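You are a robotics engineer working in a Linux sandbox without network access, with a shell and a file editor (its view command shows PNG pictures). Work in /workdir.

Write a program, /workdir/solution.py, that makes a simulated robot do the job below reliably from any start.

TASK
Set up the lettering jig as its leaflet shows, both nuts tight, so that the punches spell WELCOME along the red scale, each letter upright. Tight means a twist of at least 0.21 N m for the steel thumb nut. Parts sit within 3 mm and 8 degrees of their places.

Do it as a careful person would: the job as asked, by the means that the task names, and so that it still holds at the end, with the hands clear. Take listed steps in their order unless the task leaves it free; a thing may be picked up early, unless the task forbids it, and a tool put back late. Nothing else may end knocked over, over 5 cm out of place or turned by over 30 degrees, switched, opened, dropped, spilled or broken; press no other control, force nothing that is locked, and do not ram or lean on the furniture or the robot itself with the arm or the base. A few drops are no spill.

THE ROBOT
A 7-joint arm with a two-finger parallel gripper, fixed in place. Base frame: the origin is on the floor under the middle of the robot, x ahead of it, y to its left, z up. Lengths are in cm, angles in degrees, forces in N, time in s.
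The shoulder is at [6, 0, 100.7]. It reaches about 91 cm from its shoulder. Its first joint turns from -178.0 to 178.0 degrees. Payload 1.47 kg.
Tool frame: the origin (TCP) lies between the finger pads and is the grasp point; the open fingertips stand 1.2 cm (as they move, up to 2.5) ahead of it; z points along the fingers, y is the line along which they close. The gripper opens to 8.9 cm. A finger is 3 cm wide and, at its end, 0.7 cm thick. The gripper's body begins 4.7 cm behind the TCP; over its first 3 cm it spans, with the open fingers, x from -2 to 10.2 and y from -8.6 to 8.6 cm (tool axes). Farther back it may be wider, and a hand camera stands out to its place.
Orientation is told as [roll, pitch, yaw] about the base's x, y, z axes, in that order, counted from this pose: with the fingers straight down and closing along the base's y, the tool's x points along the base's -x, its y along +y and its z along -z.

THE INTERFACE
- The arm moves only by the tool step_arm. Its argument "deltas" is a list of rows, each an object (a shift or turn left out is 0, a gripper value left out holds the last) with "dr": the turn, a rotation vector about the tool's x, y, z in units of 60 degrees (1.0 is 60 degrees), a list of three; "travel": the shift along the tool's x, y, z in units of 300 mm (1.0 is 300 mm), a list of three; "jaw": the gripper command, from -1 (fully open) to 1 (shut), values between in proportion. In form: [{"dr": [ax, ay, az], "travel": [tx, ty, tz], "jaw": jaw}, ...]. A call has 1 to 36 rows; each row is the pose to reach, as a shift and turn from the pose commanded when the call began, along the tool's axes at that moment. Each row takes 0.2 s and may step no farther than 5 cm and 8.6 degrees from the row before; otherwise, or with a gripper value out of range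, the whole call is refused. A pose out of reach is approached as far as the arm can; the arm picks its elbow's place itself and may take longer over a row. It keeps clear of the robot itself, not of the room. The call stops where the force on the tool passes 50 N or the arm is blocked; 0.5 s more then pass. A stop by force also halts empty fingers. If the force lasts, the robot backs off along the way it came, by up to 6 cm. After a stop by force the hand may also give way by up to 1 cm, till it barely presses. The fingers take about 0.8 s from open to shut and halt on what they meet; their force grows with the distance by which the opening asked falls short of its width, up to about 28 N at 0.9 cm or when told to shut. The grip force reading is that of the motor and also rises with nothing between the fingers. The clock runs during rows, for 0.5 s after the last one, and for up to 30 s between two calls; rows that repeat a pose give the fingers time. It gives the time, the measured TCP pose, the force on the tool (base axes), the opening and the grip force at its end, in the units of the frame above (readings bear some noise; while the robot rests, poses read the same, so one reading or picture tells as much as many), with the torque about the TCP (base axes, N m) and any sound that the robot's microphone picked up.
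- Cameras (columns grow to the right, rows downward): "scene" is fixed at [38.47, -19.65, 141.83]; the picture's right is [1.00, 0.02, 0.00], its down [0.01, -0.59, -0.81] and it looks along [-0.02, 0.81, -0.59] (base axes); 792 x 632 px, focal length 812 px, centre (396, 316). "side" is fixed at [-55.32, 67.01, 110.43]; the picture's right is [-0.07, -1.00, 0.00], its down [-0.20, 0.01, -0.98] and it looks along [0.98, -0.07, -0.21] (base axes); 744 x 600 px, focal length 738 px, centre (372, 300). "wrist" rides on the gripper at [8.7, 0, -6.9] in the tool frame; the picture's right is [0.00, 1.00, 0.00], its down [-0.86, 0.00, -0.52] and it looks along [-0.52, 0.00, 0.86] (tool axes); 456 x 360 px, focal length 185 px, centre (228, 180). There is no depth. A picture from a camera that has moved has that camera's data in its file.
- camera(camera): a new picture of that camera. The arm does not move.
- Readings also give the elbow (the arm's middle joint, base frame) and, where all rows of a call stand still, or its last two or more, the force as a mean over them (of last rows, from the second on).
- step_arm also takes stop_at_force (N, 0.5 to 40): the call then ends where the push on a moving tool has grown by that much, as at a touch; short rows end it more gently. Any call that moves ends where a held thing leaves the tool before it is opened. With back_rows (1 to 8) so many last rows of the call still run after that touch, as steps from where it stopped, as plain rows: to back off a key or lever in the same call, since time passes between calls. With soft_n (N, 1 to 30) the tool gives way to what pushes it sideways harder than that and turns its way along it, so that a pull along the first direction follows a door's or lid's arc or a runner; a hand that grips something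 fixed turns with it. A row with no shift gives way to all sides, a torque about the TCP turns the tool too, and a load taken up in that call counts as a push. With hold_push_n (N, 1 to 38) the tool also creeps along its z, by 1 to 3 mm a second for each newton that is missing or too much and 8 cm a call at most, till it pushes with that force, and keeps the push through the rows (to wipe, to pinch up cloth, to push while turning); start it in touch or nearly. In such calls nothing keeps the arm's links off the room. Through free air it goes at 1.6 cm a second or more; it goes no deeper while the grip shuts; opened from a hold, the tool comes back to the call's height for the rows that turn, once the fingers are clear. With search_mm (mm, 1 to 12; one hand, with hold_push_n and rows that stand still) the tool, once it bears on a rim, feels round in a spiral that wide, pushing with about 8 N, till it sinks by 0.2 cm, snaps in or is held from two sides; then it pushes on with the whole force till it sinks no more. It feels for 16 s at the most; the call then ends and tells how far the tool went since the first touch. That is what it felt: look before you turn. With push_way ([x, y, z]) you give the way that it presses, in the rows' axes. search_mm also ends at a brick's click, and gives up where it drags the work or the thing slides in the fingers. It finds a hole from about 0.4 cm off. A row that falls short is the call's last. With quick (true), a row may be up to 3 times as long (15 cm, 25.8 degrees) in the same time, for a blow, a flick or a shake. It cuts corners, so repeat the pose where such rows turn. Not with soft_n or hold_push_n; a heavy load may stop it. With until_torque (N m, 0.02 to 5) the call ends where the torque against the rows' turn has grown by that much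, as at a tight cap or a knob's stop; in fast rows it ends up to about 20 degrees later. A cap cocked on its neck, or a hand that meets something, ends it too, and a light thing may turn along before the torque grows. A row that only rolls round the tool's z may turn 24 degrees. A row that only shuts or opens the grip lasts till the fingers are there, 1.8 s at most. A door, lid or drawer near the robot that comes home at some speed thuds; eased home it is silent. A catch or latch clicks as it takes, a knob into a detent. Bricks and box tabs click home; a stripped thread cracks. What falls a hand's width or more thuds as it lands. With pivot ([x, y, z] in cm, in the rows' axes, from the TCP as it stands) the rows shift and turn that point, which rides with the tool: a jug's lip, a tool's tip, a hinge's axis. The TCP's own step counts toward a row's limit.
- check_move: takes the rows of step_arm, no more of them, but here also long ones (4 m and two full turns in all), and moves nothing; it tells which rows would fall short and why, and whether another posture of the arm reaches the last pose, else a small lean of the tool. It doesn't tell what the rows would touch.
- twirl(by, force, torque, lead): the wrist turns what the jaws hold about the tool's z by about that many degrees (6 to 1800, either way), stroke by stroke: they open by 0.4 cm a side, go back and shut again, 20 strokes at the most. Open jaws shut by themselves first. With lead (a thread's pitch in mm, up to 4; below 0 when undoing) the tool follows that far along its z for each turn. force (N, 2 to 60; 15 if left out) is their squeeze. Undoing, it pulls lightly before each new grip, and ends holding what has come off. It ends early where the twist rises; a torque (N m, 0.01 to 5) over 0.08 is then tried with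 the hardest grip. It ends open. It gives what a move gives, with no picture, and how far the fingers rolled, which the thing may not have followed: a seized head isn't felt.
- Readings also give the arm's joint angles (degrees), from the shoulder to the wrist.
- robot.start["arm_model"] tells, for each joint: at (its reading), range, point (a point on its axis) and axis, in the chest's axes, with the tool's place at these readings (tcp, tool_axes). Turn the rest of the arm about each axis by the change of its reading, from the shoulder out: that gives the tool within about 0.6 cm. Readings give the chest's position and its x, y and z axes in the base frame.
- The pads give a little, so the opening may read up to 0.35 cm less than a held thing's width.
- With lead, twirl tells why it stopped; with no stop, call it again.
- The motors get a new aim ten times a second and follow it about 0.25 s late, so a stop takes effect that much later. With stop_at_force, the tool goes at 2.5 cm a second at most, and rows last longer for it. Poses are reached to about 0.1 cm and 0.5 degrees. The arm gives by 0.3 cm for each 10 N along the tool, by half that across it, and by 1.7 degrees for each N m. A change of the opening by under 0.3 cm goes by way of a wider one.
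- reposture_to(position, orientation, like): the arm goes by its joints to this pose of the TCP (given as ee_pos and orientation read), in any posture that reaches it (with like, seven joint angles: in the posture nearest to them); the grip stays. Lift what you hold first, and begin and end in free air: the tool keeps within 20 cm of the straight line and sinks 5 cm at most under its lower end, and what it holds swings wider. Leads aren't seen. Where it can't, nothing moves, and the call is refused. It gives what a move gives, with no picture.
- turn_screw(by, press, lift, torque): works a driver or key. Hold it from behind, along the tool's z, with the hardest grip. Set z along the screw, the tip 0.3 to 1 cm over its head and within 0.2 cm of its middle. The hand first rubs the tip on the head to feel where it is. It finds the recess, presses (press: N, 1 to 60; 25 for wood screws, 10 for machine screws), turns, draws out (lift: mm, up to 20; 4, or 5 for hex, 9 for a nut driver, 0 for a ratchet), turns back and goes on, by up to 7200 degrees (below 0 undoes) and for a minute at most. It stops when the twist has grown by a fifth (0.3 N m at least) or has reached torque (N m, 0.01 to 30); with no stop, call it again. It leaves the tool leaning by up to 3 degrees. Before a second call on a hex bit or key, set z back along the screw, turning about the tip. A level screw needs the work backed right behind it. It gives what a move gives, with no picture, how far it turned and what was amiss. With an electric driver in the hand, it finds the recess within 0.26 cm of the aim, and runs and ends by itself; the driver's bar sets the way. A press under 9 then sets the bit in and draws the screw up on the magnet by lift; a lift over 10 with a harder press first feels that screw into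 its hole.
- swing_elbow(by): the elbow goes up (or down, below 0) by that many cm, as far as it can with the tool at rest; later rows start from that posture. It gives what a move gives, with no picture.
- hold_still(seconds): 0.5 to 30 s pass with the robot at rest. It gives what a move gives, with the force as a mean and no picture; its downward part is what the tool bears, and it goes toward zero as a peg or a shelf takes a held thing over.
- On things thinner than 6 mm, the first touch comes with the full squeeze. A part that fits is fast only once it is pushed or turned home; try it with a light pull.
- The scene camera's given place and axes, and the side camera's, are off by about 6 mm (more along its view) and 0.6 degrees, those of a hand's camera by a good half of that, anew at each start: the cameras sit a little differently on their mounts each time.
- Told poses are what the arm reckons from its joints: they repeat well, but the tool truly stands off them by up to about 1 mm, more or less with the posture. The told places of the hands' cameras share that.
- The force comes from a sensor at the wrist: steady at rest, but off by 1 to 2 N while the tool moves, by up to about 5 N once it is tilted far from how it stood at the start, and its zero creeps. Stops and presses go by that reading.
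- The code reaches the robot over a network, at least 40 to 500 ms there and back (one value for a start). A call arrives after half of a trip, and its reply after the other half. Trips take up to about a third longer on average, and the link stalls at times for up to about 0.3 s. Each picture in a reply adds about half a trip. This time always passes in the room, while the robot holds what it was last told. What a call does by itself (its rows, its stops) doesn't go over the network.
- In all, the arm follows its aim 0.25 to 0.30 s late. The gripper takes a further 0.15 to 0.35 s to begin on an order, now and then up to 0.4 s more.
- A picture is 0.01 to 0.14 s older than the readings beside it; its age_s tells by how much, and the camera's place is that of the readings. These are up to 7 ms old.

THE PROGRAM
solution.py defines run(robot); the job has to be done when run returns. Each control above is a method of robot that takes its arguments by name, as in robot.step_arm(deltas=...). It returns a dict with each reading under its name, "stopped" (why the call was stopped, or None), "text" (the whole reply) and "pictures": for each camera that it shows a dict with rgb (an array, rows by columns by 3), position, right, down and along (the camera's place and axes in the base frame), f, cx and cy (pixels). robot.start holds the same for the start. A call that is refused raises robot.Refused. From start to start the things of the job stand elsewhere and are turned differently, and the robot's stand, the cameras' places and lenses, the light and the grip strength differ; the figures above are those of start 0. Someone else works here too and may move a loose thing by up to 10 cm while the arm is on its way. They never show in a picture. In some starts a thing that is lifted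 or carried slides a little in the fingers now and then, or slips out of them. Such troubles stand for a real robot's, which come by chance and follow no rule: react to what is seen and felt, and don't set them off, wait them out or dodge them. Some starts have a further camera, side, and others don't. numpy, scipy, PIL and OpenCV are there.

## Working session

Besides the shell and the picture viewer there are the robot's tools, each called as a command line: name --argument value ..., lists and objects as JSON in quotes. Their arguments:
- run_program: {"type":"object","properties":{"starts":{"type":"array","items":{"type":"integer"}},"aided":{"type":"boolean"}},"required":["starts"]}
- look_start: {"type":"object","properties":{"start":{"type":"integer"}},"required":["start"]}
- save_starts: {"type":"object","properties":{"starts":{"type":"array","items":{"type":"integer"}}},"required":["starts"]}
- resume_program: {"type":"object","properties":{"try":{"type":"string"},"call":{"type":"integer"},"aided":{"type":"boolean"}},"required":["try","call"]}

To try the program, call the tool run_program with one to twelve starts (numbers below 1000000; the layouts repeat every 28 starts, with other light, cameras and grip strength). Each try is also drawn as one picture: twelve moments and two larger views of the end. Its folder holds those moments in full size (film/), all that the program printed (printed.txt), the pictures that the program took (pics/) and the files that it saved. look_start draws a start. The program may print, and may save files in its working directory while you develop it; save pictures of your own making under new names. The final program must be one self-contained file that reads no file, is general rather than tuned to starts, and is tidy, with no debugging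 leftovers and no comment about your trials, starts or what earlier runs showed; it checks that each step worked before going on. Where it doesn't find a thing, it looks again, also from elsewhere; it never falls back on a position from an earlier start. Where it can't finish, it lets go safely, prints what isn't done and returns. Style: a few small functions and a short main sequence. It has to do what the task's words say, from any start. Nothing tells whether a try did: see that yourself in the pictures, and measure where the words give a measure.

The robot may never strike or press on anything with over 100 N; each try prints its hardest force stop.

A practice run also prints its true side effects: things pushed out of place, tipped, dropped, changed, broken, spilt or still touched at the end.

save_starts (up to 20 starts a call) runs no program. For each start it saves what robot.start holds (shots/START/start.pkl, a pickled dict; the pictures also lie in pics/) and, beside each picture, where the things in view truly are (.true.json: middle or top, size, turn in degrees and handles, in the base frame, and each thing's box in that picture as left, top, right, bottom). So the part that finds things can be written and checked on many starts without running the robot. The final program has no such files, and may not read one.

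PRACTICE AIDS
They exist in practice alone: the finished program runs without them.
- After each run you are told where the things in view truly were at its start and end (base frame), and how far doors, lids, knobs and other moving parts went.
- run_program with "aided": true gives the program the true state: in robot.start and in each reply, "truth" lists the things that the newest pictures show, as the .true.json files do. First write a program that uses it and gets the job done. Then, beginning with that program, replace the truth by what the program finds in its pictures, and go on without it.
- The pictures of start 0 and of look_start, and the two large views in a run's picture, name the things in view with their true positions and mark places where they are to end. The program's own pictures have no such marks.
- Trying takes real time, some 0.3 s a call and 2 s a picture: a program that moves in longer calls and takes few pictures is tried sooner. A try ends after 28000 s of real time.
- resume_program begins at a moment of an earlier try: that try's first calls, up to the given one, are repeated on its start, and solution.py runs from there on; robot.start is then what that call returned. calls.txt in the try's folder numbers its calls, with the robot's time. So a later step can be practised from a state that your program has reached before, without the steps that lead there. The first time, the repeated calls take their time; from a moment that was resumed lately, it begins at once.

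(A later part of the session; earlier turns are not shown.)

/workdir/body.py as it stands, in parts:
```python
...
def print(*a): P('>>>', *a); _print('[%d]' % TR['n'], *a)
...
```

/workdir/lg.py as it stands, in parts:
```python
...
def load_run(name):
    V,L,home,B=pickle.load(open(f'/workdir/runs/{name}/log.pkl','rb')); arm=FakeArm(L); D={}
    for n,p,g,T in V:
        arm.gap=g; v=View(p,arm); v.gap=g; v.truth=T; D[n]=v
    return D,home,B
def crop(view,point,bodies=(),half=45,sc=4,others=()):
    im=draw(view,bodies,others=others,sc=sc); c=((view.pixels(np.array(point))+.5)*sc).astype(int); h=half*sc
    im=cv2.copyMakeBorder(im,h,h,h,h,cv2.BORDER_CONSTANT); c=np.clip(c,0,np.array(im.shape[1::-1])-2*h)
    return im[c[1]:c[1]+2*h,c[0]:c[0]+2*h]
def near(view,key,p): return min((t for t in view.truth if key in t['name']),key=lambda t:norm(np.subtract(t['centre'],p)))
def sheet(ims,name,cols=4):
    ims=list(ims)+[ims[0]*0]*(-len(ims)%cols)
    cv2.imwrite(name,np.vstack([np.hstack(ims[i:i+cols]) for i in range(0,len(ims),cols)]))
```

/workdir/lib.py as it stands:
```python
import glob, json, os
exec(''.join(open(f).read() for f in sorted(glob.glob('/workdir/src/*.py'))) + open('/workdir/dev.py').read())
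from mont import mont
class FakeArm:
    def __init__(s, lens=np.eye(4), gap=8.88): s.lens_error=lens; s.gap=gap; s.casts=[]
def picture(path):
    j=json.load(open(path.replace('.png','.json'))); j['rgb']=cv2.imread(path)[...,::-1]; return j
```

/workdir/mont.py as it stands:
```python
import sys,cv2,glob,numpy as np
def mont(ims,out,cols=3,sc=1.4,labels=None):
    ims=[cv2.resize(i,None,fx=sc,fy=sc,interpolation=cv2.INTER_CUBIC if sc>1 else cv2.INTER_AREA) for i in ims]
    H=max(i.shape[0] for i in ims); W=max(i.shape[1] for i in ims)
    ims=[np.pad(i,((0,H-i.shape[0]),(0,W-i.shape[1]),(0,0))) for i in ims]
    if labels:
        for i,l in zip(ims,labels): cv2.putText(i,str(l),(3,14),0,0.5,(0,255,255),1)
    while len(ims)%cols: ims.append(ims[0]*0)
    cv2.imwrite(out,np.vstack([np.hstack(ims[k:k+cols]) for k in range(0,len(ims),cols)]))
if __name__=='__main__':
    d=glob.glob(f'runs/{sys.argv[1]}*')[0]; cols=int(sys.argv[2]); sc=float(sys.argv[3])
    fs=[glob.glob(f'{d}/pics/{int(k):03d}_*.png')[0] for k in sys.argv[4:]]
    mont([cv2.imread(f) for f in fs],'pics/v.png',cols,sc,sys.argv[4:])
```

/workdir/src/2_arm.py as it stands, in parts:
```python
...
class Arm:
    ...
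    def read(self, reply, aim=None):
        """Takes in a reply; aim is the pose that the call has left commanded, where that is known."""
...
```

```bash
cd /workdir && cat src/5_plan.py src/6_place.py
```

```text
# ---------------------------------------------------------------- planning

Grip = collections.namedtuple("Grip", "cost pose tool width opening direct")
Delivery = collections.namedtuple("Delivery", "cost goal drop")
LET_GO = 1.0


def route(start, end):
    """Tool poses in small steps from start to end, with the wrist turning the way that its range allows."""
    places = np.array([start[:3, 3], end[:3, 3]])
    yaws = np.array([bearing(pose[:3, 3] - SHOULDER) + wrist_turn(pose) for pose in (start, end)])
    leans = [inv(level_pose(place, yaw)) @ pose for place, yaw, pose in zip(places, yaws, (start, end))]
    angle = np.hypot(yaws[1] - yaws[0], norm(turn_of(inv(leans[0]) @ leans[1])))
    shares = np.linspace(0, 1, int(max(norm(places[1] - places[0]) / 2.5, angle / 7)) + 2)
    return [level_pose((1 - s, s) @ places, (1 - s, s) @ yaws) @ blend(*leans, s) for s in shares]


def strain(tool, shape):
    """How awkward a tool pose is for the arm, which also has to lift the shape from there."""
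    lean, lifted = 180 - tilt(tool), shift(z=2 * shape.half[2] + 4) @ tool
    if lean > 55 or abs(tool[2, 1]) > 0.57 or not (within_reach(tool) and within_reach(lifted)):
        return np.inf
    return lean / 60 + 2 * abs(tool[2, 1]) + 0.3 * (wrist_turn(tool) / 150) ** 2 + 0.4 * (wrist_bend(tool) < 10)


def way_out(tool):
    """The way up that leads the open fingers along what is between them."""
    way = UP - tool[2, 1] * tool[:3, 1]
    return way / norm(way)


def drawn_back(tool, distance):
    return shift(*distance * way_out(tool)) @ tool


def clearance(tool, gaps, obstacles, margin):
    """How far the hand has to be drawn back to go from one gap to the other clear of the obstacles."""
    points = mapped(tool, np.vstack([hand_points(round(gap, 1)) for gap in gaps]))
    return max(0, sinkage(points, obstacles, margin, way_out(tool)).max() - margin)


def bite(shape, hold, width):
    """How much of a full grip the pads have on a shape at this pose in the tool frame."""
    height = 2 * shape.half[2]
    x, _, z = mapped(hold, np.outer(np.linspace(-0.5, 0.5, 101), height * UP)).T
    return min(1, np.mean((np.abs(x) < 1.45) & (z < tip_length(width))) * height / min(height, 1.15))


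@functools.cache
def handles(shape):
    """Ways to hold a shape: the cost, the tool pose in its frame, the width, and the room for each finger."""
    width, height = 2 * shape.half[1:]
    middle = (height / 2 - np.clip(height - 0.25, 0.4, 1.3)) * UP
    spins, tip = range(0, 360, 90) if shape.letter else [0], tip_length(width)
    ways = [(abs(lean) / 90 + abs(offset) / 4 + cost,
             hand_pose(middle, spin, lean) @ shift(offset, 0, -tip), width, room)
            for spin, lean, offset, (room, cost)
            in itertools.product(spins, range(-45, 46, 15), (0, -0.8, 0.8), ((0.7, 0), (0.3, 0.8)))]
    if shape.letter:
        ways += [(4, hand_pose(along * UP, spin, lean) @ shift(z=0.45 - tip), width, room) for spin, lean, along, room
                 in itertools.product(spins, (-90, -70, 70, 90), (0, -2, 2), (0.7, 0.3))]
    if shape is BAR:
        ways.append((3, hand_pose(0.35 * UP, 90, 45) @ shift(1.5, 0, -2.5), 2.74, 0.28))
    return ways


def delivery(load, width, goals, obstacles):
    """The goal that the hand serves best with its load, and from how high it has to let go; or None."""
    options = [Delivery(strain(goal @ inv(load.pose), load.shape), goal, 0) for goal in goals]
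    for cost, goal, _ in sorted(options, key=lambda option: option.cost)[:6]:
        if cost < np.inf:
            drop = clearance(goal @ inv(load.pose), (width, width + LET_GO), obstacles, 0.15)
            if drop < (2 if load.shape.letter else 0.7):
                return Delivery(cost + drop / 3, goal, drop)
    return None


def best_grip(body, goals, obstacles, failures):
    """The best grip on the body, or None; a direct grip can take it to one of the goals at once."""
    shape, options, best = body.shape, [], None
    for frame, (cost, handle, width, room) in itertools.product(shape.turns, handles(shape)):
        tool = body.pose @ frame @ handle
        cost += strain(tool, shape) + sum(norm(tool[:3, 3] - failed[:3, 3]) < 3
                                          and abs(tool[:3, 1] @ failed[:3, 1]) > 0.85 for failed in failures)
        options.append(Grip(cost, body.pose @ frame, tool, width, width + 2 * room, False))
    for cost, pose, tool, width, opening, _ in sorted(options, key=lambda grip: grip.cost):
        if cost >= (best.cost if best else np.inf):
            break
        tool = drawn_back(tool, max(0, clearance(tool, (width, opening), obstacles, 0.27 * (opening - width)) - 0.1))
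        load = Body(shape, inv(tool) @ pose)
        share = bite(shape, load.pose, width)
        if share > 0.3:
            plan = delivery(load, width, goals, obstacles) if width == 2 * shape.half[1] else None
            cost += 2 * (1 - share) + (plan.cost if plan else 2.5 * bool(goals))
            if not best or cost < best.cost:
                best = Grip(cost, pose, tool, width, opening, bool(plan))
    return best


def rested(shape, pose, supports):
    """The pose raised or lowered to lie on the supports, or None if it would not stay so."""
    points = mapped(pose, shape.points)
    foot = points[points[:, 2] < points[:, 2].min() + 0.05]
    depths = sinkage(foot, supports)
    carried = cv2.convexHull(foot[depths > depths.max() - 0.05, :2].astype(np.float32))
    stays = cv2.pointPolygonTest(carried, pose[:2, 3].tolist(), True) > 0.5 * shape.half[1]
    return shift(z=depths.max()) @ pose if stays else None


def settled(body, supports):
    """The pose of a measured body, made level where it lies flat."""
    pose = max((body.pose @ frame for frame in body.shape.turns), key=lambda pose: pose[2, 2])
    level = level_pose(body.place, heading(pose))
    rest = rested(body.shape, level, supports)
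    if rest is not None and apart(body.shape, pose, rest) < 0.4:
        return rest
    return level if tilt(pose) < 0.8 else pose


# ---------------------------------------------------------------- the workplace

ROUND_ABOUT = ((90, -5), (0, 35), (-90, -5))


class Workplace:
    """The arm and what it knows of the things on the bench.

    The mounted parts have their poses in the anvil's frame, and the load has its pose in the tool frame.
    """

    def __init__(self, robot):
        self.arm, self.scene = Arm(robot), robot.start["pictures"]["scene"]
        self.furniture, self.loose, self.mounted, self.failures = [], [], [], []
        self.anvil = self.board = self.load = self.home = None
        self.level = SHOULDER[2] - 26.5

    def jig(self):
        return [self.anvil, *(Body(part.shape, self.anvil.pose @ part.pose) for part in self.mounted)]

    def things(self, *but):
        every = (*self.furniture, self.board, *self.jig(), *self.loose)
        return [body for body in every if body and body not in but]

    def area(self, middle, half_x, half_y):
        yaw = heading((self.board or self.anvil).pose) if self.anvil else 0
        return level_pose((*middle[:2], self.level), yaw), half_x, half_y

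    def headroom(self, tool, gap):
        """How far the tool has to rise for the hand and its load to pass well over everything."""
        points = hand_points(round(gap, 1))
        if self.load:
            points = np.vstack([points, mapped(self.load.pose, self.load.shape.points)])
        points = mapped(tool, points)
        return max(0, sinkage(points, self.things(), 1.2).max(), self.level + 4 - points[:, 2].min())

    def pass_over(self, target, gap=None):
        poses = route(self.arm.aim, target)
        lifts = np.pad([self.headroom(pose, max(self.arm.gap, gap or 0)) for pose in poses], 2)
        poses = [shift(z=lifts[k:k + 5].max()) @ pose for k, pose in enumerate(poses)]
        return self.arm.move(*poses[:1] * 2, *poses[1:], shift(z=lifts[-3]) @ target, gap=gap)

    def travel(self, target, gap=None):
        """Goes over whatever stands in the way, to the target or as low over it as is safe.

        An arm that has wound itself up is first straightened out in free air.
        """
        if self.pass_over(target, gap) and self.arm.joints[5] > -45:
            return
        way = bearing(self.arm.tool[:3, 3] - SHOULDER)
        free = level_pose((*SHOULDER[:2], self.level), way) @ hand_pose((48, 0, 32), 0, 20)
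        self.pass_over(free)
        if self.arm.tool[2, 3] > self.level + 22:
            self.arm.repose(free)
        if not self.pass_over(target, gap):
            raise Trouble(f"the arm stopped on its way: {self.arm.stopped}")

    def look_at(self, target, distance, angles=ROUND_ABOUT):
        """Views of the target for each side and lean of the hand, from as near as there is room."""
        views = []
        for side, lean in sorted(angles, reverse=bool(wrist_turn(self.arm.aim) > 0)):
            poses = (viewpoint(target, d, side, lean) for d in range(distance, distance + 30, 2))
            pose = next((pose for pose in poses if self.headroom(pose, self.arm.gap) == 0), None)
            if pose is not None:
                self.travel(pose)
                views.append(self.arm.look())
        if not views:
            raise Trouble("there is no room to look")
        return views

    def find_anvil(self):
        """Looks over the bench, first where the scene camera points, till it sees the anvil."""
        eye, way = np.array(self.scene["position"]), np.array(self.scene["along"])
        middle = bearing(eye + way * (self.level - eye[2]) / way[2] - SHOULDER)
        for swing in (0, 40, -40, 80, -80):
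            targets = [mapped(level_pose((*SHOULDER[:2], self.level), middle + swing + side), (68, 0, 0))
                       for side in (-12, 12)]
            views = []
            for target in targets:
                self.arm.repose(viewpoint(target, 45, 0, 22))
                views.append(self.arm.look())
            found = find([ANVIL], views, self.area(np.mean(targets, axis=0), 55, 55), (), UPRIGHT, 2)
            if found and found[0][0] > 0.5:
                return found[0][1]
        raise Trouble("the anvil is not to be seen")

    def find_board(self):
        for side in (1, -1):
            middles = [mapped(self.anvil.pose, (side * u, -3, 0)) for u in (25, 42)]
            views = [view for middle in middles for view in self.look_at(middle, 38, [(0, 22)])]
            found = find([BOARD], views, self.area(middles[1], 45, 35), [], UPRIGHT, 2)
            if found and found[0][0] > 0.5:
                board = found[0][1]
                board.pose = board.pose @ turn(z=180 * (board.pose[:3, 0] @ self.anvil.pose[:3, 0] < 0))
                return board
        raise Trouble("the punch board is not to be seen")

    def furnish(self):
        """Notes the bench, and the room that the leaflet takes up behind the anvil."""
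        self.level = self.anvil.place[2] - ANVIL.half[2]
        foot = level_pose((*self.anvil.place[:2], self.level), heading(self.anvil.pose))
        self.furniture = [Body(BENCH, foot), Body(LEDGE, foot), Body(LEAFLET, foot @ LEAFLET_SEAT)]

    def rack(self):
        return [Body(SPARE_PUNCH, self.board.pose @ shift(u, RACK_LINE, 4)) for u in RACK_SLOTS]

    def sweep(self, variant=0):
        """Close views of the bench round the anvil and the board; each variant looks from other places."""
        du, dv = 5 * np.sin(2.1 * variant), 3 * np.sin(1.3 * variant)
        views = self.look_at(mapped(self.anvil.pose, (du, dv, 0)), 23)
        for u, v, side, lean in ((-12, -9, 0, 35), (-10, 10, -50, 0), (2, 11, 0, 15),
                                 (14, 10, 50, 0), (15, -9, 30, 35), (2, -9, -30, 25)):
            views += self.look_at(mapped(self.board.pose, (u + du, v + dv, 0)), 22, [(side + 6 * du, lean)])
        return views

    def survey(self):
        """Finds everything, and measures by the anvil and the board how the camera sits on the hand."""
        self.anvil = self.find_anvil()
        self.furnish()
        self.board = self.find_board()
        self.loose = self.rack()
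        views, both = self.sweep(), [self.anvil, self.board]
        fit(both, views, UPRIGHT, both, (12, 9, 7))
        if fit(both, views, UPRIGHT, both, (7, 5, 3, 2, 2), lens=(0.4, 0.4, 0.6, 0.5, 0.5, 0.5)).min() < 0.45:
            raise Trouble("the anvil and the board could not be measured")
        self.furnish()
        self.home = self.anvil.pose
        self.take_stock(views)

    def take_stock(self, views):
        """Notes which punches stand in the rack, and where the other parts lie that are still to be mounted."""
        self.loose = self.rack()
        for spare in self.loose:
            tints = {shape: tint(Body(shape, spare.pose), views, self.things(spare)) for shape in PUNCHES.values()}
            spare.shape = max(tints, key=tints.get) if max(tints.values()) > 0.38 else SPARE_PUNCH
        area = self.area(mapped(self.board.pose, (-10, 1, 0)), 45, 18)
        for shapes in ([PLATE], [BAR], RINGS, *([shape] for shape in PUNCHES.values())):
            missing = (sum(part.shape in shapes for part in STACK + NUTS + WORD)
                       - sum(body.shape in shapes for body in self.mounted + self.loose))
            if missing > 0:
                found = find(shapes, views, area, self.things(), count=2 + 2 * missing)
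                self.loose += [body for k, (score, body) in enumerate(found) if k < missing or score > 0.5]

    def refit_anvil(self, views):
        """Checks that the anvil stands where it did; several views also correct its pose by a little."""
        anvil = Body(ANVIL, self.anvil.pose)
        load = [Body(self.load.shape, self.arm.tool @ self.load.pose)] if self.load else []
        if fit([anvil], views, LEVEL, self.things(self.anvil) + load, (5, 3, 2))[0] < 0.3:
            raise Trouble("the anvil is not where it was")
        if len(views) > 1:
            self.anvil.pose = level_pose((*anvil.place[:2], self.anvil.place[2]), heading(anvil.pose))

    def refind(self, body, views):
        """Finds the anvil or the board anew, where it may have been moved."""
        found = find([body.shape], views, self.area(body.place, 35, 25), (), UPRIGHT, 2)
        guesses = [Body(body.shape, level_pose((*guess.place[:2], body.place[2]), heading(guess.pose)))
                   for guess in (body, *(guess for _, guess in found))]
        best = max(guesses, key=lambda guess: rating(guess, views, LEVEL, ()))
        yaw = heading(best.pose) + 180 * (best.pose[:3, 0] @ body.pose[:3, 0] < 0)
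        body.pose = level_pose((*best.place[:2], body.place[2]), yaw)

    def look_again(self, variant):
        """Looks under the hand and all over the bench, and notes everything anew."""
        views = self.look_at(np.array([*self.arm.tool[:2, 3], self.level + 1]), 20) + self.sweep(variant)
        for body in (self.anvil, self.board):
            self.refind(body, views)
        self.refit_anvil(views)
        self.take_stock(views)

    def inspect(self, body):
        """Measures a loose thing from near by, or one like it next to its place; tells whether there is any."""
        for _ in range(3):
            views, others = self.look_at(body.place, 15 + round(0.4 * body.shape.half.max())), self.things(body)
            if inside(body.place, self.anvil, 5):
                self.refit_anvil(views)
            seen = Body(body.shape, body.pose)
            rated = [(rating(seen, views, LOOSE, others) + 0.1, seen)]
            if rated[0][0] < 0.7:
                rated += find(RINGS if body.shape.round else [body.shape], views, self.area(body.place, 12, 12), others)
            score, seen = max(rated, key=lambda pair: pair[0])
            if score < 0.45:
                break
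            moved = norm(seen.place - body.place)
            body.shape, body.pose = seen.shape, settled(seen, others)
            if moved < 2:
                if body.shape.letter:
                    body.pose = upright_letter(body, views, others)
                return True
        self.loose.remove(body)
        return False

    def locate(self, shape):
        """A loose thing of this shape, freshly measured; those that the fingers have missed come last."""
        def misses(body):
            return sum(inside(tool[:3, 3], body, 3) for tool in self.failures)

        for body in sorted((body for body in self.loose if body.shape is shape), key=misses):
            if self.inspect(body) and body.shape is shape:
                return body
        raise Trouble(f"no {shape.name} is to be seen")

    def measure_load(self, view):
        """Measures how the load sits in the fingers, which leave it free to slide and to swing."""
        closing = np.abs(self.load.pose[1, :3])
        freedom = [*0.25 - 0.2 * closing, *0.3 + 2 * closing]
        rated = []
        for slide in (0, 0.4, 0.8, 1.2):
            body = Body(self.load.shape, shift(z=-slide) @ view.tool @ self.load.pose)
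            rated.append((fit([body], [view], freedom, (), (4, 3, 2))[0] - 0.1 * (slide > 0), body))
        self.load.pose = inv(view.tool) @ max(rated, key=lambda pair: pair[0])[1].pose

    def free_spots(self, shape):
        """Places where a part can lie by itself, as lists of poses that it may have there; the best first."""
        frames = [self.board.pose @ shift(u, v, 0) for u in range(-46, 20, 2) for v in range(-7, 2, 2)]
        frames.sort(key=lambda frame: norm(frame[:3, 3] - self.arm.tool[:3, 3]))
        turns = [turn(z=spin) for spin in range(0, 360, 90)] if shape.letter else shape.turns
        for lying, room, frame in itertools.product((False, True), (2.5, 1.2), frames):
            if lying:
                frame = level_pose(frame[:3, 3], bearing(SHOULDER - frame[:3, 3])) @ turn(y=90)
            pose = rested(shape, frame, [self.board, *self.furniture])
            if (pose is not None and radius(pose[:3, 3]) < 68
                    and sinkage(mapped(pose, shape.points), self.loose + self.jig(), room).max() < 0):
                yield [pose @ frame for frame in turns]
```

```bash
cd /workdir && cat src/7_job.py body.py dev.py mk.sh lg.py
```

```text
# ---------------------------------------------------------------- handling

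def close_on(work, tool, width, opening):
    """Feels down to the tool pose and shuts the fingers on something of that width."""
    arm = work.arm
    work.failures.append(tool)
    arm.feel(drawn_back(tool, 2.5), tool, force=4, pace=0.35)
    if norm((arm.tool - tool)[:3, 3]) > 0.4:
        raise Trouble("the fingers met something on their way down")
    arm.set_gap(0)
    if abs(arm.gap - width) > 0.3:
        arm.set_gap(opening)
        raise Trouble("the fingers did not get hold")
    work.failures.pop()


def take(work, body, grip):
    arm = work.arm
    work.travel(drawn_back(grip.tool, 2.5), grip.opening)
    seen = Body(body.shape, grip.pose)
    if rating(seen, [arm.look()], NEARLY_FIXED, work.things(body), (4, 2)) < 0.2:
        raise Trouble(f"the {body.shape.name} is no longer where it was")
    close_on(work, grip.tool, grip.width, grip.opening)
    work.load = Body(body.shape, inv(arm.tool) @ grip.pose)
    work.load.pose[1, 3] = 0
    work.loose.remove(body)
    if arm.feel(shift(z=2.5) @ arm.aim, force=18, pace=0.5):
        let_go(work, body.pose)
        raise Trouble(f"the {body.shape.name} is caught")


def let_go(work, pose):
    """Opens the fingers, and expects the load at this pose."""
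    work.arm.set_gap(work.arm.gap + LET_GO)
    work.loose.insert(0, Body(work.load.shape, pose))
    work.load = None


def hover(work, goal):
    """Carries the load over its goal and measures it in the fingers; gives the view."""
    work.travel(goal @ inv(work.load.pose))
    view = work.arm.look()
    work.measure_load(view)
    return view


def lower(work, goal, drop):
    """Lowers the load to that drop over its goal, feeling for the hole where it is held up; tells if it got there."""
    arm = work.arm

    def height():
        return (arm.tool @ work.load.pose)[2, 3] - goal[2, 3] - drop

    for _ in range(4):
        arm.feel(shift(z=-height() - max(0, 0.3 - drop)) @ arm.aim, force=4)
        held_up = height()
        if held_up < 0.45:
            return True
        arm.search(4 if work.load.shape.letter else 2.5)
        if height() > held_up - 0.15:
            return False
    return False


def insert(work, goals):
    """Sets the load on the studs or into its slot, or aside if it doesn't go on."""
    arm, load = work.arm, work.load
    for nudge in (0, 0.3, -0.3):
        plan = delivery(load, arm.gap, goals, work.things())
        if not plan:
            break
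        work.refit_anvil([hover(work, plan.goal)])
        tool = plan.goal @ inv(load.pose)
        work.travel(shift(*nudge * np.cross(tool[:3, 1], UP)) @ tool)
        if lower(work, plan.goal, clearance(tool, (arm.gap, arm.gap + LET_GO), work.things(), 0.15)):
            return let_go(work, plan.goal)
    set_aside(work)


def set_aside(work):
    """Puts the load down on a free spot, where it can be gripped anew."""
    arm, load = work.arm, work.load
    plan = next(filter(None, (delivery(load, arm.gap, goals, work.things())
                              for goals in work.free_spots(load.shape))), None)
    if not plan:
        raise Trouble(f"there is no room to put the {load.shape.name} down")
    hover(work, plan.goal)
    work.travel(plan.goal @ inv(load.pose))
    arm.feel(shift(z=-0.6) @ plan.goal @ inv(load.pose), force=4)
    let_go(work, plan.goal)


def free_hand(work):
    """Puts down whatever is still in the fingers."""
    if work.load:
        work.arm.set_gap(0)
        if work.arm.gap > 0.8:
            set_aside(work)
    work.load = None


def clear_round(work, body):
    """Sets aside a part that leaves the fingers no room at the body."""
    for other in sorted(work.loose, key=lambda other: norm(other.place - body.place)):
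        if (other is not body and other.shape is not SPARE_PUNCH and inside(body.place, other, 14)
                and best_grip(body, [], work.things(body, other), [])):
            if not work.inspect(other):
                return
            grip = best_grip(other, [], work.things(other), work.failures)
            if grip:
                take(work, other, grip)
                return set_aside(work)
    raise Trouble(f"the fingers have no room at the {body.shape.name}")


# ---------------------------------------------------------------- the steps of the job

UPRIGHT_REACH = 70.4


def draw_near(work):
    """Pulls the anvil nearer by its studs, till the upright hand reaches both."""
    arm = work.arm
    for _ in range(12):
        stud = max(mapped(work.anvil.pose, [(u, 0, 2.8) for u in STUDS]), key=radius)
        if radius(stud) <= UPRIGHT_REACH:
            return
        upright = hand_pose(stud + tip_length(0.8) * UP, bearing(stud - SHOULDER))
        tool = min((tipped(upright, stud, angle) for angle in range(0, 55, 5)), key=lambda pose: strain(pose, NUT))
        work.travel(tool, 2.6)
        close_on(work, tool, 0.8, 2.6)
        pull = min(1.2 * (radius(stud) - UPRIGHT_REACH) + 0.5, 5)
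        arm.feel(shift(*-pull * work.home[:3, 1]) @ arm.aim, force=35, pace=0.5)
        arm.set_gap(2.6)
        work.refind(work.anvil, work.look_at(work.anvil.place, 23))
    raise Trouble("the anvil does not come nearer")


def install(work, part):
    """Handles a part till it is seen at its seat."""
    for _ in range(6):
        body = work.locate(part.shape)
        goals = [work.anvil.pose @ part.pose @ frame for frame in part.shape.turns]
        if min(apart(part.shape, body.pose, goal) for goal in goals) < 0.38:
            work.loose.remove(body)
            return work.mounted.append(part)
        grip = best_grip(body, goals, work.things(body), work.failures)
        if not grip:
            clear_round(work, body)
            continue
        take(work, body, grip)
        insert(work, goals) if grip.direct else set_aside(work)
    raise Trouble(f"the {part.shape.name} does not get to its seat")


def nut_height(work, nut):
    """How high a nut sits on its stud, in the anvil's frame."""
    views = work.look_at(mapped(work.anvil.pose, nut.place), 15)
    work.refit_anvil(views)
    guesses = [Body(NUT, work.anvil.pose @ shift(nut.place[0], 0, z)) for z in np.linspace(NUT_HOME, nut.place[2], 3)]
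    shares = [fit([guess], views, (0.1, 0.1, 0.3, 0.5, 0.5, 0.1), (), (3, 2))[0] for guess in guesses]
    if max(shares) < 0.3:
        raise Trouble("the thumb nut is not to be seen on its stud")
    return guesses[np.argmax(shares)].place[2] - work.anvil.place[2]


def tighten(work, nut):
    """Runs a nut down its stud till it takes the torque, and checks that it bears on the bar."""
    arm = work.arm
    place = mapped(work.anvil.pose, (nut.place[0], 0, nut_height(work, nut) - 0.2 + tip_length(2.7)))
    tool = hand_pose(place, bearing(place - SHOULDER))
    work.travel(tool, 4.2)
    arm.feel(tool, force=4)
    if norm((arm.tool - tool)[:3, 3]) > 0.4:
        raise Trouble("the fingers do not get round the thumb nut")
    for _ in range(6):
        arm.read(arm.robot.twirl(by=720, force=15, torque=0.33, lead=1.25))
        if arm.stopped:
            break
    if "torque" not in (arm.stopped or "") or nut_height(work, nut) > NUT_HOME + 0.3:
        raise Trouble("the thumb nut is not tight")


def put_back(work):
    """Pushes the anvil back, end by end, till it stands about where it was found."""
    arm = work.arm
    for _ in range(12):
        off = inv(work.home) @ work.anvil.pose
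        if norm(off[:3, 3]) < 2.5 and abs(heading(off)) < 15:
            return
        spot = min(((u, -5.1, -0.1) for u in (-7.5, 7.5)), key=lambda spot: mapped(off, spot)[1])
        start, way = mapped(work.anvil.pose, spot), mapped(work.home, spot) - mapped(work.anvil.pose, spot)
        tool = tipped(hand_pose(start + tip_length(0) * UP, heading(work.anvil.pose)), start, 28)
        before = shift(*-1.2 * work.anvil.pose[:3, 1]) @ tool
        work.travel(before, 0)
        if not arm.feel(before, force=4, pace=0.35):
            arm.feel(tool, shift(*way * min(1, 5 / norm(way))) @ tool, force=35, pace=0.4)
            arm.move(shift(*-1.2 * work.anvil.pose[:3, 1]) @ arm.aim)
        work.refind(work.anvil, work.look_at(work.anvil.place, 25))
    raise Trouble("the anvil does not go back to its place")


def persist(work, step):
    """Does a step; after trouble it frees the hand, looks the bench over and tries again."""
    for attempt in range(6):
        try:
            if attempt and work.home is not None:
                free_hand(work)
                work.look_again(attempt)
            return step()
        except (Trouble, work.arm.robot.Refused) as trouble:
            print(f"Trouble: {trouble}.")
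    raise Trouble("it was tried six times")


def withdraw(work):
    """Leaves the hand empty and well over the bench."""
    try:
        free_hand(work)
        if work.anvil:
            work.travel(viewpoint(work.anvil.place, 35, 0, 22))
    except (Trouble, work.arm.robot.Refused) as trouble:
        print(f"The hand could not withdraw: {trouble}.")


def run(robot):
    work = Workplace(robot)
    steps = [("find the parts", work.survey), ("bring the anvil within reach", functools.partial(draw_near, work))]
    steps += [(f"set the {part.shape.name}", functools.partial(install, work, part)) for part in STACK + NUTS]
    steps += [("tighten a thumb nut", functools.partial(tighten, work, nut)) for nut in (*NUTS, NUTS[0])]
    steps += [(f"set the {part.shape.name}", functools.partial(install, work, part)) for part in WORD]
    steps += [("put the anvil back", functools.partial(put_back, work))]
    try:
        while steps:
            persist(work, steps[0][1])
            steps.pop(0)
        print("The jig is set up.")
    except Trouble as trouble:
        print(f"Not done, as {trouble}:", "; ".join(name for name, _ in steps))
    withdraw(work)


# ---- tracing
TR = dict(w=None, truth=[], views=[], n=0)
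KEY = {'door plate': 'plate', 'guide bar': 'bar', 'spacer': 'spacer', 'thumb nut': 'nut', 'anvil': 'anvil', 'punch board': 'board'}
def terr(shape, pose):
    c = [t for t in TR['truth'] if KEY.get(shape.name, 'letter punch') in t['name']]
    if not c: return ''
    t = min(c, key=lambda t: norm(pose[:3, 3] - t['centre']))
    return 'err%s tilt %.0f/%s' % ((pose[:3, 3] - t['centre'] + (2.4 if shape is ANVIL else 0) * UP).round(2), tilt(pose), t.get('tilt'))
def brd(p):
    w = TR['w']; return mapped(inv(w.board.pose), p).round(1) if w and w.board else p
def wrap(owner, name, after=None, before=None):
    f = getattr(owner, name) if owner else globals()[name]
    def g(*a, **k):
        if before: before(*a, **k)
        r = f(*a, **k)
        if after: after(r, *a, **k)
        return r
    setattr(owner, name, g) if owner else globals().__setitem__(name, g)
def P(*a): _print('[%d]' % TR['n'], *a, file=open('trace.txt', 'a'))
_print = print
def print(*a): P('>>>', *a); _print('[%d]' % TR['n'], *a)
wrap(Workplace, '__init__', before=lambda w, r: TR.update(w=w))
wrap(Workplace, 'take_stock', lambda r, w, v: P('stock', ''.join(b.shape.letter or '-' for b in w.loose[:9]), [(b.shape.name[-3:], *brd(b.place).tolist(), round(tilt(b.pose))) for b in w.loose[9:]]))
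wrap(Workplace, 'survey', lambda r, w: P('survey lens', six(w.arm.lens_error), 'anvil', six(w.anvil.pose), 'board', six(w.board.pose)))
wrap(Workplace, 'refind', lambda r, w, b, v: P('refind', b.shape.name, six(inv(w.home) @ b.pose), [round(radius(mapped(b.pose, (u, 0, 0))), 1) for u in STUDS], terr(b.shape, b.pose)))
wrap(Workplace, 'refit_anvil', lambda r, w, v, o=(): P('  anvil', len(v), six(inv(TR['a0']) @ w.anvil.pose)[[0, 1, 5]], 'share %.2f' % TR['share'], terr(ANVIL, w.anvil.pose)), lambda w, v, o=(): TR.update(a0=w.anvil.pose))
wrap(None, 'fit', lambda r, *a, **k: TR.update(share=r[0]))
wrap(None, 'rating', lambda r, b, *a, **k: TR['ratings'].append(round(float(r), 2)) if 'ratings' in TR else None)
wrap(None, 'read_letter', lambda r, p, v: P('  letter', p.shape.letter, r, len(v)))
wrap(Workplace, 'inspect', lambda r, w, b: P('inspect', b.shape.name, r, brd(b.place), 'ratings', TR['ratings'][0], max(TR['ratings']), len(TR['ratings']), terr(b.shape, b.pose), 'in anvil %s' % six(inv(w.anvil.pose) @ b.pose) if inside(b.place, w.anvil, 5) else ''), lambda w, b: TR.update(ratings=[]))
wrap(Workplace, 'measure_load', lambda r, w, v: P('  load', six(inv(TR['h0']) @ w.load.pose), terr(w.load.shape, v.tool @ w.load.pose)), lambda w, v: TR.update(h0=w.load.pose))
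def _grip(g, b, *a):
    P('grip', b.shape.name, None if not g else 'cost %.2f direct %s open %.1f lean %.0f wrist %.0f spare %.1f hold %s cpu %.0f' % (g.cost, g.direct, g.opening, 180 - tilt(g.tool), wrist_turn(g.tool), spare_reach(g.tool), six(inv(g.tool) @ g.pose)[:3], time.process_time() - TR['t']))
wrap(None, 'best_grip', _grip, lambda *a: TR.update(t=time.process_time()))
wrap(None, 'take', before=lambda *a: TR.update(ratings=[]))
wrap(None, 'close_on', lambda r, w, t, *a: P('  closed gap', w.arm.gap, 'off', six(inv(t) @ w.arm.tool)[:3], 'F', w.arm.force, 'hover', TR.get('ratings', [])[-1:]))
wrap(None, 'lower', lambda r, w, g, d: P('  lower', r, 'drop %.2f' % d, six(inv(g) @ w.arm.tool @ w.load.pose), 'F', w.arm.force))
wrap(Arm, 'repose', before=lambda a, t: TR['n'] > 8 and P('REPOSE', a.joints, a.stopped))
wrap(Arm, 'search', lambda r, a, m: P('    search', (a.tool - TR['t0'])[:3, 3], 'z %.2f' % TR['t0'][2, 3], (a.stopped or '')[:70]), lambda a, m: TR.update(t0=a.tool))
wrap(None, 'set_aside', lambda r, w: P('set aside', brd(w.loose[0].place)))
wrap(None, 'nut_height', lambda r, w, n: P('nut height %.2f' % r))
wrap(None, 'install', lambda r, w, p: P('== installed', p.shape.name))
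_run = run
def run(robot):
    class R:
        start, Refused = robot.start, robot.Refused
        def __getattr__(s, k):
            def f(**a):
                TR['n'] += 1
                r = getattr(robot, k)(**a)
                if k == 'camera': TR['truth'] = r.get('truth', []); TR['views'].append((TR['n'], r['pictures']['wrist'], TR['w'].arm.gap, TR['truth']))
                if k != 'camera': t = make_pose(Rotation.from_euler('xyz', r['orientation'], degrees=True).as_matrix(), r['ee_pos']) @ FINGERS_DOWN; _print(TR['n'], r['t'], k[:4], len(a.get('deltas', ())), np.round(r['joint angles']).astype(int), 'r %.0f z %.0f lean %.0f wrist %.0f spare %.1f' % (radius(t[:3, 3]), t[2, 3], 180 - tilt(t), wrist_turn(t), spare_reach(t)), round(wrist_bend(t)), [l[:150] for l in r['text'].split('\n') if 'out of reach' in l] or '', file=open('joints.txt', 'a'))
                if k == 'twirl': P('  twirl', r['stopped'], r['ee_pos'], r['torque'])
                if k == 'step_arm' and r['stopped'] and 'stop_at_force' not in a and 'search_mm' not in a: P('  STOP', r['stopped'], r['ee_pos'], r['ft_force'])
                return r
            return f
    t0 = time.time()
    try: _run(R())
    finally:
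        w = TR['w']; P('real %.0f cpu %.0f pictures %d' % (time.time() - t0, time.process_time(), len(TR['views'])))
        pickle.dump((TR['views'], w.arm.lens_error, w.home, w.board and w.board.pose), open('log.pkl', 'wb'))


# ---- development helpers
import pickle, time
np.set_printoptions(precision=2, suppress=True, linewidth=160)
def draw(view, bodies, name=None, others=(), sc=2):
    im = cv2.resize(np.clip(view.image ** 2 / 255, 0, 255).astype(np.uint8)[..., ::-1], None, fx=sc, fy=sc, interpolation=cv2.INTER_CUBIC)
    for b in bodies:
        P, _ = visible_edges(view, b, others)
        for p in view.pixels(mapped(b.pose, P)):
            cv2.circle(im, tuple(((p + .5) * sc - .5).round().astype(int).tolist()), 1, (0, 255, 0), -1)
    if name: cv2.imwrite(name, im)
    return im
def six(T): return np.r_[T[:3, 3], turn_of(T)].round(2)
cd /workdir; cat src/*.py dev.py body.py > solution.py; python3 -m py_compile solution.py
from lib import *
def load_run(name):
    V,L,home,B=pickle.load(open(f'/workdir/runs/{name}/log.pkl','rb')); arm=FakeArm(L); D={}
    for n,p,g,T in V:
        arm.gap=g; v=View(p,arm); v.gap=g; v.truth=T; D[n]=v
    return D,home,B
def crop(view,point,bodies=(),half=45,sc=4,others=()):
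    im=draw(view,bodies,others=others,sc=sc); c=((view.pixels(np.array(point))+.5)*sc).astype(int); h=half*sc
    im=cv2.copyMakeBorder(im,h,h,h,h,cv2.BORDER_CONSTANT); c=np.clip(c,0,np.array(im.shape[1::-1])-2*h)
    return im[c[1]:c[1]+2*h,c[0]:c[0]+2*h]
def near(view,key,p): return min((t for t in view.truth if key in t['name']),key=lambda t:norm(np.subtract(t['centre'],p)))
def sheet(ims,name,cols=4):
    ims=list(ims)+[ims[0]*0]*(-len(ims)%cols)
    cv2.imwrite(name,np.vstack([np.hstack(ims[i:i+cols]) for i in range(0,len(ims),cols)]))
```

View /workdir/start0/pics/000_scene.png

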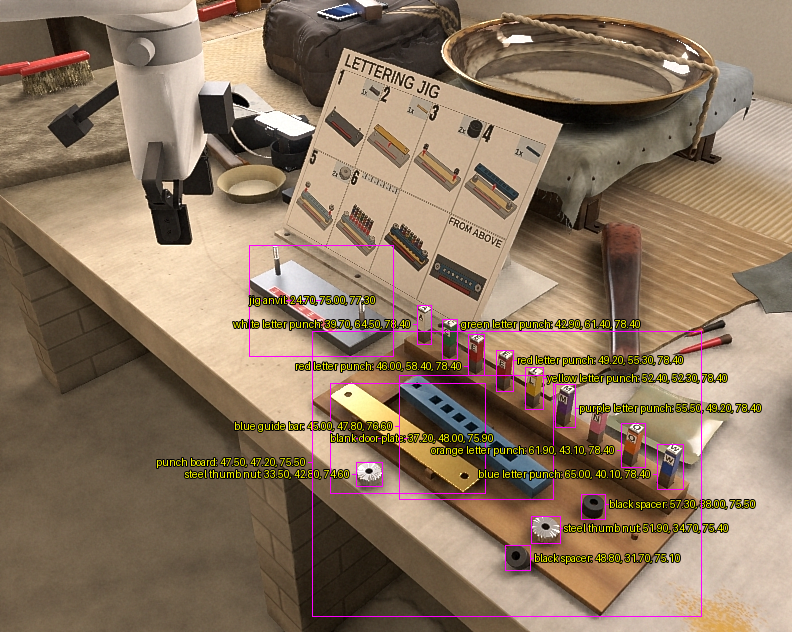

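```bash
cd /workdir && ls runs | tail -20; cat lib.py; cat runs/028_start0/trace.txt | cut -c1-220 | head -120
```

```text
023_start49
023_start50
023_start51
023_start52
023_start53
023_start54
023_start55
023_start57
023_start60
024_start20
024_start21
025_start21
026_start21
027_start21
028_start0
028_start21
028_start22
028_start24
028_start26
028_start27
import glob, json, os
exec(''.join(open(f).read() for f in sorted(glob.glob('/workdir/src/*.py'))) + open('/workdir/dev.py').read())
from mont import mont
class FakeArm:
    def __init__(s, lens=np.eye(4), gap=8.88): s.lens_error=lens; s.gap=gap; s.casts=[]
def picture(path):
    j=json.load(open(path.replace('.png','.json'))); j['rgb']=cv2.imread(path)[...,::-1]; return j
[26] stock -CEELM-OW [('ate', -8.1, -6.6, 1.7, 3), ('bar', -2.2, -1.4, 2.2, 1), ('cer', 13.5, 0.0, 1.1, 2), ('cer', 11.7, -10.4, 0.8, 36), ('nut', 11.7, -6.0, 1.1, 4), ('nut', -7.0, -12.9, 0.4, 4)]
[26] survey lens [-0.22 -0.38 -0.53 -0.17 -0.21 -0.02] anvil [ 24.82 75. 74.9 -0. -0. -45.11] board [ 47.59 47.27 74.42 0.01 0.03 -43.81]
[27] STOP stopped in row 22: the force on the tool passed its limit at 50 N (the readings are from after the stop); the commanded pose is now the measured one [18.73, 78.68, 80.05] [-0.2, -0.9, 0.0]
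[28] REPOSE [37.8, -20.3, 38.0, 124.2, 17.5, 52.5, -13.0] None
[32] closed gap 0.81 off [ 0.02 -0.04 -0.04] F [ 0.3 -0.5 0.5] hover []
[40] refind anvil [-0. -2.5 -0. 0. 0. 12.09] [(78.9), (72.5)] err[ 0.05 0.04 -0. ] tilt 0/0
[43] closed gap 0.81 off [-0.01 -0.02 0.04] F [-0.5 -0.1 0.2] hover []
[51] refind anvil [ 0.8 -4.79 -0. 0. 0. 23.99] [(74.8), (72.1)] err[ 0.1 0.05 -0. ] tilt 0/0
[54] closed gap 0.81 off [-0.04 0.01 0.03] F [ 2.5 -0.1 0.1] hover []
[62] refind anvil [ 0.54 -7.62 -0. 0. 0. 34.7 ] [(71.1), (71.4)] err[ 0.11 0.04 -0. ] tilt 0/0
[65] closed gap 0.81 off [-0.08 0.01 0.05] F [ 2. -0.7 0.1] hover []
[73] refind anvil [ 0.68 -8.33 -0. 0. 0. 31.44] [(71.0), (70.1)] err[ 0.1 0.04 -0. ] tilt 0/0
[76] closed gap 0.81 off [-0.01 0.01 0.06] F [ 2.2 -0.2 0.2] hover []
[84] refind anvil [ 0.73 -8.8 -0. 0. 0. 33.45] [(70.3), (70.0)] err[ 0. 0.07 -0. ] tilt 0/0
[90] inspect door plate True [-8.1 -6.6 1.6] ratings 0.69 0.69 1 err[-0. 0.14 0.08] tilt 0/0 
[90] grip door plate cost 1.02 direct True open 4.2 lean 0 wrist 79 spare 15.0 hold [0. 0. 2.22] cpu 0
[94] closed gap 3.59 off [ 0.05 -0.02 -0.01] F [ 0. -0.1 0. ] hover [0.77]
[97] load [-0.01 -0.03 0.03 -0. 0.23 0.01] err[0.06 0.11 0.05] tilt 0/0
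[97] anvil 1 [-0. 0. 0.] share 0.90 err[ 0. 0.07 -0. ] tilt 0/0
[99] lower True drop 0.12 [-0.07 -0.04 0.08 -0.1 0.03 0.27] F [-0.2 0.1 -1.3]
[106] anvil 3 [0.04 0.01 0.02] share 0.83 err[ 0.04 0.08 -0. ] tilt 0/0
[106] inspect door plate True [-35. -4.5 1.6] ratings 0.95 0.95 1 err[0.13 0.1 0.19] tilt 0/0 in anvil [ 0.08 0.04 1.19 -0. -0. -179.85]
[106] == installed door plate
[112] inspect spacer True [13.4 0. 1. ] ratings 0.83 0.83 1 err[ 0.01 -0. -0.13] tilt 0/0 
[112] grip spacer cost 0.00 direct True open 3.6 lean 0 wrist 3 spare 8.6 hold [ 0. -0. 2.08] cpu 0
[116] closed gap 2.15 off [-0.02 0.05 -0.02] F [ 0.1 0. -0.1] hover [0.81]
[119] load [-0.26 0. -0.07 0.01 -2.4 -0. ] err[ 0.1 -0.22 -0.25] tilt 2/0
[119] anvil 1 [-0. -0. 0.] share 0.86 err[ 0.04 0.08 -0. ] tilt 0/0
[122] search [ 0.02 -0.29 -4.59] z 83.34 stopped in row 3: it sank and bears again, or is held from two sides; 
[123] lower True drop 0.00 [-0.18 -0.01 -0.2 0.5 -0.5 -0.08] F [ 0.1 -0.9 1.7]
[130] anvil 3 [0.05 0. 0.11] share 0.86 err[ 0.09 0.07 -0. ] tilt 0/0
[130] inspect spacer True [-43.1 -9.5 2.3] ratings 0.83 0.83 1 err[ 0.04 0.03 -0.03] tilt 0/0 in anvil [ -9.45 0.07 1.88 0. 0. -51.49]
[130] == installed spacer
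[136] inspect spacer True [ 11.7 -10.4 0.6] ratings 0.87 0.87 1 err[ 0.05 0.02 -0.08] tilt 35/32 
[136] grip spacer cost 1.18 direct True open 3.6 lean 35 wrist 12 spare 31.9 hold [-0.07 0. 2.18] cpu 0
[140] closed gap 2.04 off [ 0. -0.01 -0.07] F [-1.8 0.8 2.5] hover [0.9]
[143] load [-0.22 -0.01 -0.15 0.01 -0.91 0. ] err[ 0.02 -0.26 -0.29] tilt 1/3
[143] anvil 1 [ 0. 0. -0.] share 0.72 err[ 0.09 0.07 -0. ] tilt 0/0
[146] search [-0.2 -0.38 -4.52] z 83.53 stopped in row 3: it sank and bears again, or is held from two sides; 
[147] lower True drop 0.00 [-0.32 0.01 -0.19 -0.67 -0.57 0.81] F [-0.1 -0.5 1.8]
[154] anvil 3 [-0.06 -0.01 -0.16] share 0.78 err[ 0.03 0.07 -0. ] tilt 0/0
[154] inspect spacer True [-27.1 0.5 2.3] ratings 0.78 0.78 1 err[ 0.06 0.08 -0.04] tilt 2/0 in anvil [ 9.43 0.01 1.87 1.21 2.14 -48.96]
[154] == installed spacer
[160] inspect guide bar True [-2.2 -1.4 2.3] ratings 0.77 0.77 1 err[0. 0.01 0.14] tilt 2/0 
[160] grip guide bar cost 0.31 direct True open 4.6 lean 2 wrist 81 spare 9.6 hold [ 0. -0. 2.] cpu 0
[164] closed gap 3.26 off [ 0.02 -0.02 -0.06] F [-0.1 -0.6 -0.4] hover [0.86]
[167] load [ 0.03 -0. -0.08 -0.02 0.06 0.07] err[0.04 0.08 0.02] tilt 0/3
[167] anvil 1 [ 0. 0. -0.] share 0.85 err[ 0.03 0.07 -0. ] tilt 0/0
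[170] search [ 0.03 -0.07 -3.08] z 83.55 stopped in row 3: it sank and bears again, or is held from two sides; 
[171] lower True drop 0.00 [-0.06 0.02 0.04 0.02 -0.35 0.16] F [ 0.1 -0.2 -2. ]
[178] anvil 3 [ 0.02 -0.01 0.16] share 0.78 err[ 0.05 0.06 -0. ] tilt 0/0
[178] inspect guide bar True [-35. -4.5 3.8] ratings 0.83 0.83 1 err[ 0.12 0.1 -0.06] tilt 2/0 in anvil [ 0.07 0.06 3.35 0.07 -3.18 179.91]
[178] == installed guide bar
[184] inspect thumb nut True [11.8 -6. 1. ] ratings 0.68 0.68 1 err[0.03 0.08 0.02] tilt 0/0 
[184] grip thumb nut cost 0.35 direct True open 4.1 lean 0 wrist -3 spare 14.8 hold [ 0. -0. 2.17] cpu 1
[188] closed gap 2.81 off [ 0.03 -0.01 -0.01] F [-0.1 -0.3 -0.4] hover [0.73]
[191] load [-0.17 -0.02 -0.02 -0.01 0.33 0. ] err[ 0.14 -0.07 -0.02] tilt 0/0
[191] anvil 1 [ 0. 0. -0.] share 0.99 err[ 0.05 0.06 -0. ] tilt 0/0
[194] search [ 0.07 -0.06 -0.77] z 83.40 stopped in row 3: it sank and bears again, or is held from two sides; 
[195] lower True drop 0.00 [-0.06 -0.05 -0.05 0.1 0.03 -1.43] F [ 0.1 -1.6 2.4]
[202] anvil 3 [0.05 0.02 0.12] share 0.81 err[ 0.1 0.07 -0. ] tilt 0/0
[202] inspect thumb nut True [-43.1 -9.4 6. ] ratings 0.76 0.76 1 err[ 0.08 0.18 -0.03] tilt 7/0 in anvil [ -9.43 0.15 5.58 7.03 2.04 -48.89]
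[202] == installed thumb nut
[208] inspect thumb nut True [ -7. -12.9 0.2] ratings 0.58 0.63 229 err[ 0.14 -0.02 -0. ] tilt 0/0 
[208] grip thumb nut cost 0.35 direct True open 4.1 lean 0 wrist -2 spare 21.5 hold [ 0. -0. 2.17] cpu 1
[212] closed gap 2.81 off [0.03 0.02 0.05] F [-0.4 -0.1 -0.3] hover [0.58]
[215] load [-0.19 -0. -0.02 -0. -0.36 -0. ] err[ 0.05 -0.18 -0.11] tilt 1/1
[215] anvil 1 [-0. 0. 0.] share 0.58 err[ 0.1 0.07 -0. ] tilt 0/0
[218] search [-0.06 -0.22 -0.89] z 83.41 stopped in row 3: it sank and bears again, or is held from two sides; 
[219] lower True drop 0.00 [-0.22 0.05 -0.12 0.1 -0.26 0.07] F [-0.6 -1.4 3. ]
[226] anvil 3 [-0.08 -0.02 -0.28] share 0.79 err[ 0.01 0.06 -0. ] tilt 0/0
[226] inspect thumb nut True [-27.2 0.5 6.1] ratings 0.77 0.77 1 err[ 0.04 0.16 -0.01] tilt 7/0 in anvil [ 9.41 0.1 5.59 3.73 6.37 -61.94]
[226] == installed thumb nut
[232] anvil 3 [0.11 0.02 0.19] share 0.80 err[ 0.12 0.06 -0. ] tilt 0/0
[232] nut height 5.59
[235] twirl None [9.93, 70.08, 82.64] [0.04, 0.01, 0.01]
[236] twirl None [9.92, 70.05, 82.49] [0.07, 0.0, 0.01]
[237] twirl None [9.89, 70.13, 82.22] [0.06, -0.01, 0.02]
[238] twirl the twist at the wrist rose to the torque asked for [9.92, 70.17, 82.21] [0.08, 0.0, 0.01]
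[244] anvil 3 [-0.04 0. 0.03] share 0.74 err[ 0.09 0.07 -0. ] tilt 0/0
[244] nut height 4.85
[250] anvil 3 [-0.08 -0.02 -0.23] share 0.76 err[ 0.01 0.07 -0. ] tilt 0/0
[250] nut height 5.59
[253] twirl None [28.36, 66.21, 82.61] [0.06, 0.01, 0.01]
[254] twirl None [28.36, 66.28, 82.39] [0.06, 0.01, 0.01]
[255] twirl None [28.37, 66.3, 82.11] [0.06, -0.02, 0.01]
[256] twirl the twist at the wrist rose to the torque asked for [28.37, 66.29, 82.11] [0.05, 0.01, 0.02]
[262] anvil 3 [-0. 0.01 -0.07] share 0.76 err[ 0. 0.07 -0. ] tilt 0/0
[262] nut height 4.83
[268] anvil 3 [0.08 0.02 0.21] share 0.81 err[ 0.09 0.07 -0. ] tilt 0/0
[268] nut height 4.85
[271] twirl the twist at the wrist rose to the torque asked for [9.94, 70.09, 82.05] [0.05, 0.01, 0.0]
[277] anvil 3 [ 0.01 -0.01 0.07] share 0.75 err[ 0.1 0.06 -0. ] tilt 0/0
[277] nut height 4.81
[283] letter W [0.83 0.46 0.42 0.49] 3
[283] inspect punch W True [17.6 7. 4. ] ratings 0.69 0.69 1 err[ 0.1 0.04 -0.03] tilt 1/0 
[283] grip punch W cost 0.70 direct True open 2.6 lean 16 wrist 10 spare 7.9 hold [-0.6 -0. 4.74] cpu 0
[287] closed gap 1.18 off [-0.05 -0.01 0.06] F [-0.1 -0.2 -0.6] hover [0.71]
[290] load [ 0.03 -0.01 -0.01 -0.98 -0.03 -0.01] err[ 0.06 0.1 -0.03] tilt 1/1
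[290] anvil 1 [ 0. 0. -0.] share 0.78 err[ 0.1 0.06 -0. ] tilt 0/0
[292] lower True drop 0.00 [-0.02 -0.02 -0.03 -0.03 0.14 0.12] F [-0.1 0.1 0.1]
[299] anvil 3 [-0.02 0. -0.1 ] share 0.80 err[ 0.07 0.06 -0. ] tilt 0/0
[299] inspect punch W False [-40.1 -7.7 5.3] ratings 0.15 0.15 1 err[ 0.12 0.05 -0. ] tilt 0/0 in anvil [-5.98 -0.01 4.8 0. 0. 0.1 ]
[299] >>> Trouble: no punch W is to be seen.
[323] refind anvil [ 0.76 -8.78 -0. 0. 0. 33.42] [(70.3), (70.0)] 
[323] refind punch board [35.7 -3.45 -0.48 0. 0. 1.23] [(64.1), (63.2)] err[ 0.08 0.07 -1.08] tilt 0/0
[323] anvil 12 [-0. -0. -0.] share 0.76 
[323] stock -CEELM-O- []
[323] >>> Trouble: no punch W is to be seen.
[347] refind anvil [ 0.76 -8.77 -0. 0. 0. 33.43] [(70.3), (70.0)] 
[347] refind punch board [35.69 -3.44 -0.48 0. 0. 1.15] [(64.1), (63.2)] err[ 0.08 0.09 -1.08] tilt 0/0
[347] anvil 12 [-0. -0. -0.01] share 0.67 
[347] stock -CEELM-O- []
[347] >>> Trouble: no punch W is to be seen.
[371] refind anvil [ 0.75 -8.78 -0. 0. 0. 33.52] [(70.3), (70.0)] 
[371] refind punch board [35.71 -3.4 -0.48 0. 0. 1.36] [(64.1), (63.3)] err[ 0.12 0.1 -1.08] tilt 0/0
[371] anvil 12 [-0. -0. 0.01] share 0.70 
[371] stock -CEELM-O- []
[371] >>> Trouble: no punch W is to be seen.
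[395] refind anvil [ 0.71 -8.82 -0. 0. 0. 33.46] [(70.3), (70.0)] 
```

```bash
cd /workdir && cat > t19.py <<'E'
from lg import *
names=sorted(os.path.basename(os.path.dirname(p)) for p in glob.glob('runs/02[38]_*/log.pkl'))
print(names)
D,home,B=load_run('028_start0')
ims=[]
for n in (279,281,283,295,297,299):
    v=D[n]; t=near(v,'blue letter',(0,0,0)); ims.append(crop(v,t['centre'],half=45,sc=4))
D,home,B=load_run('028_start22')
print(sorted(D)[-60:])
print(os.popen('grep -n "punch W" runs/028_start22/trace.txt|head -3').read())
sheet(ims,'pics/a.png',3)
E
python3 t19.py
```

```text
['023_start46', '023_start47', '023_start48', '023_start49', '023_start50', '023_start51', '023_start52', '023_start53', '023_start54', '023_start55', '023_start57', '023_start60', '028_start0', '028_start21', '028_start22', '028_start24', '028_start26', '028_start27']
[330, 332, 334, 336, 338, 340, 342, 344, 346, 348, 350, 352, 354, 356, 358, 360, 362, 364, 366, 368, 370, 372, 374, 376, 378, 380, 382, 384, 386, 388, 390, 392, 394, 396, 398, 400, 402, 404, 406, 408, 410, 412, 414, 416, 418, 420, 422, 424, 426, 428, 430, 432, 434, 436, 438, 440, 442, 444, 446, 448]
103:[298] inspect punch W False [17.6 7. 4. ] ratings 0.21 0.21 1 err[0.04 0.07 0.14] tilt 0/0 
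104:[298] >>> Trouble: no punch W is to be seen.
109:[328] inspect punch W False [17.6 7. 4. ] ratings 0.32 0.32 1 err[0.03 0.08 0.14] tilt 0/0 
```

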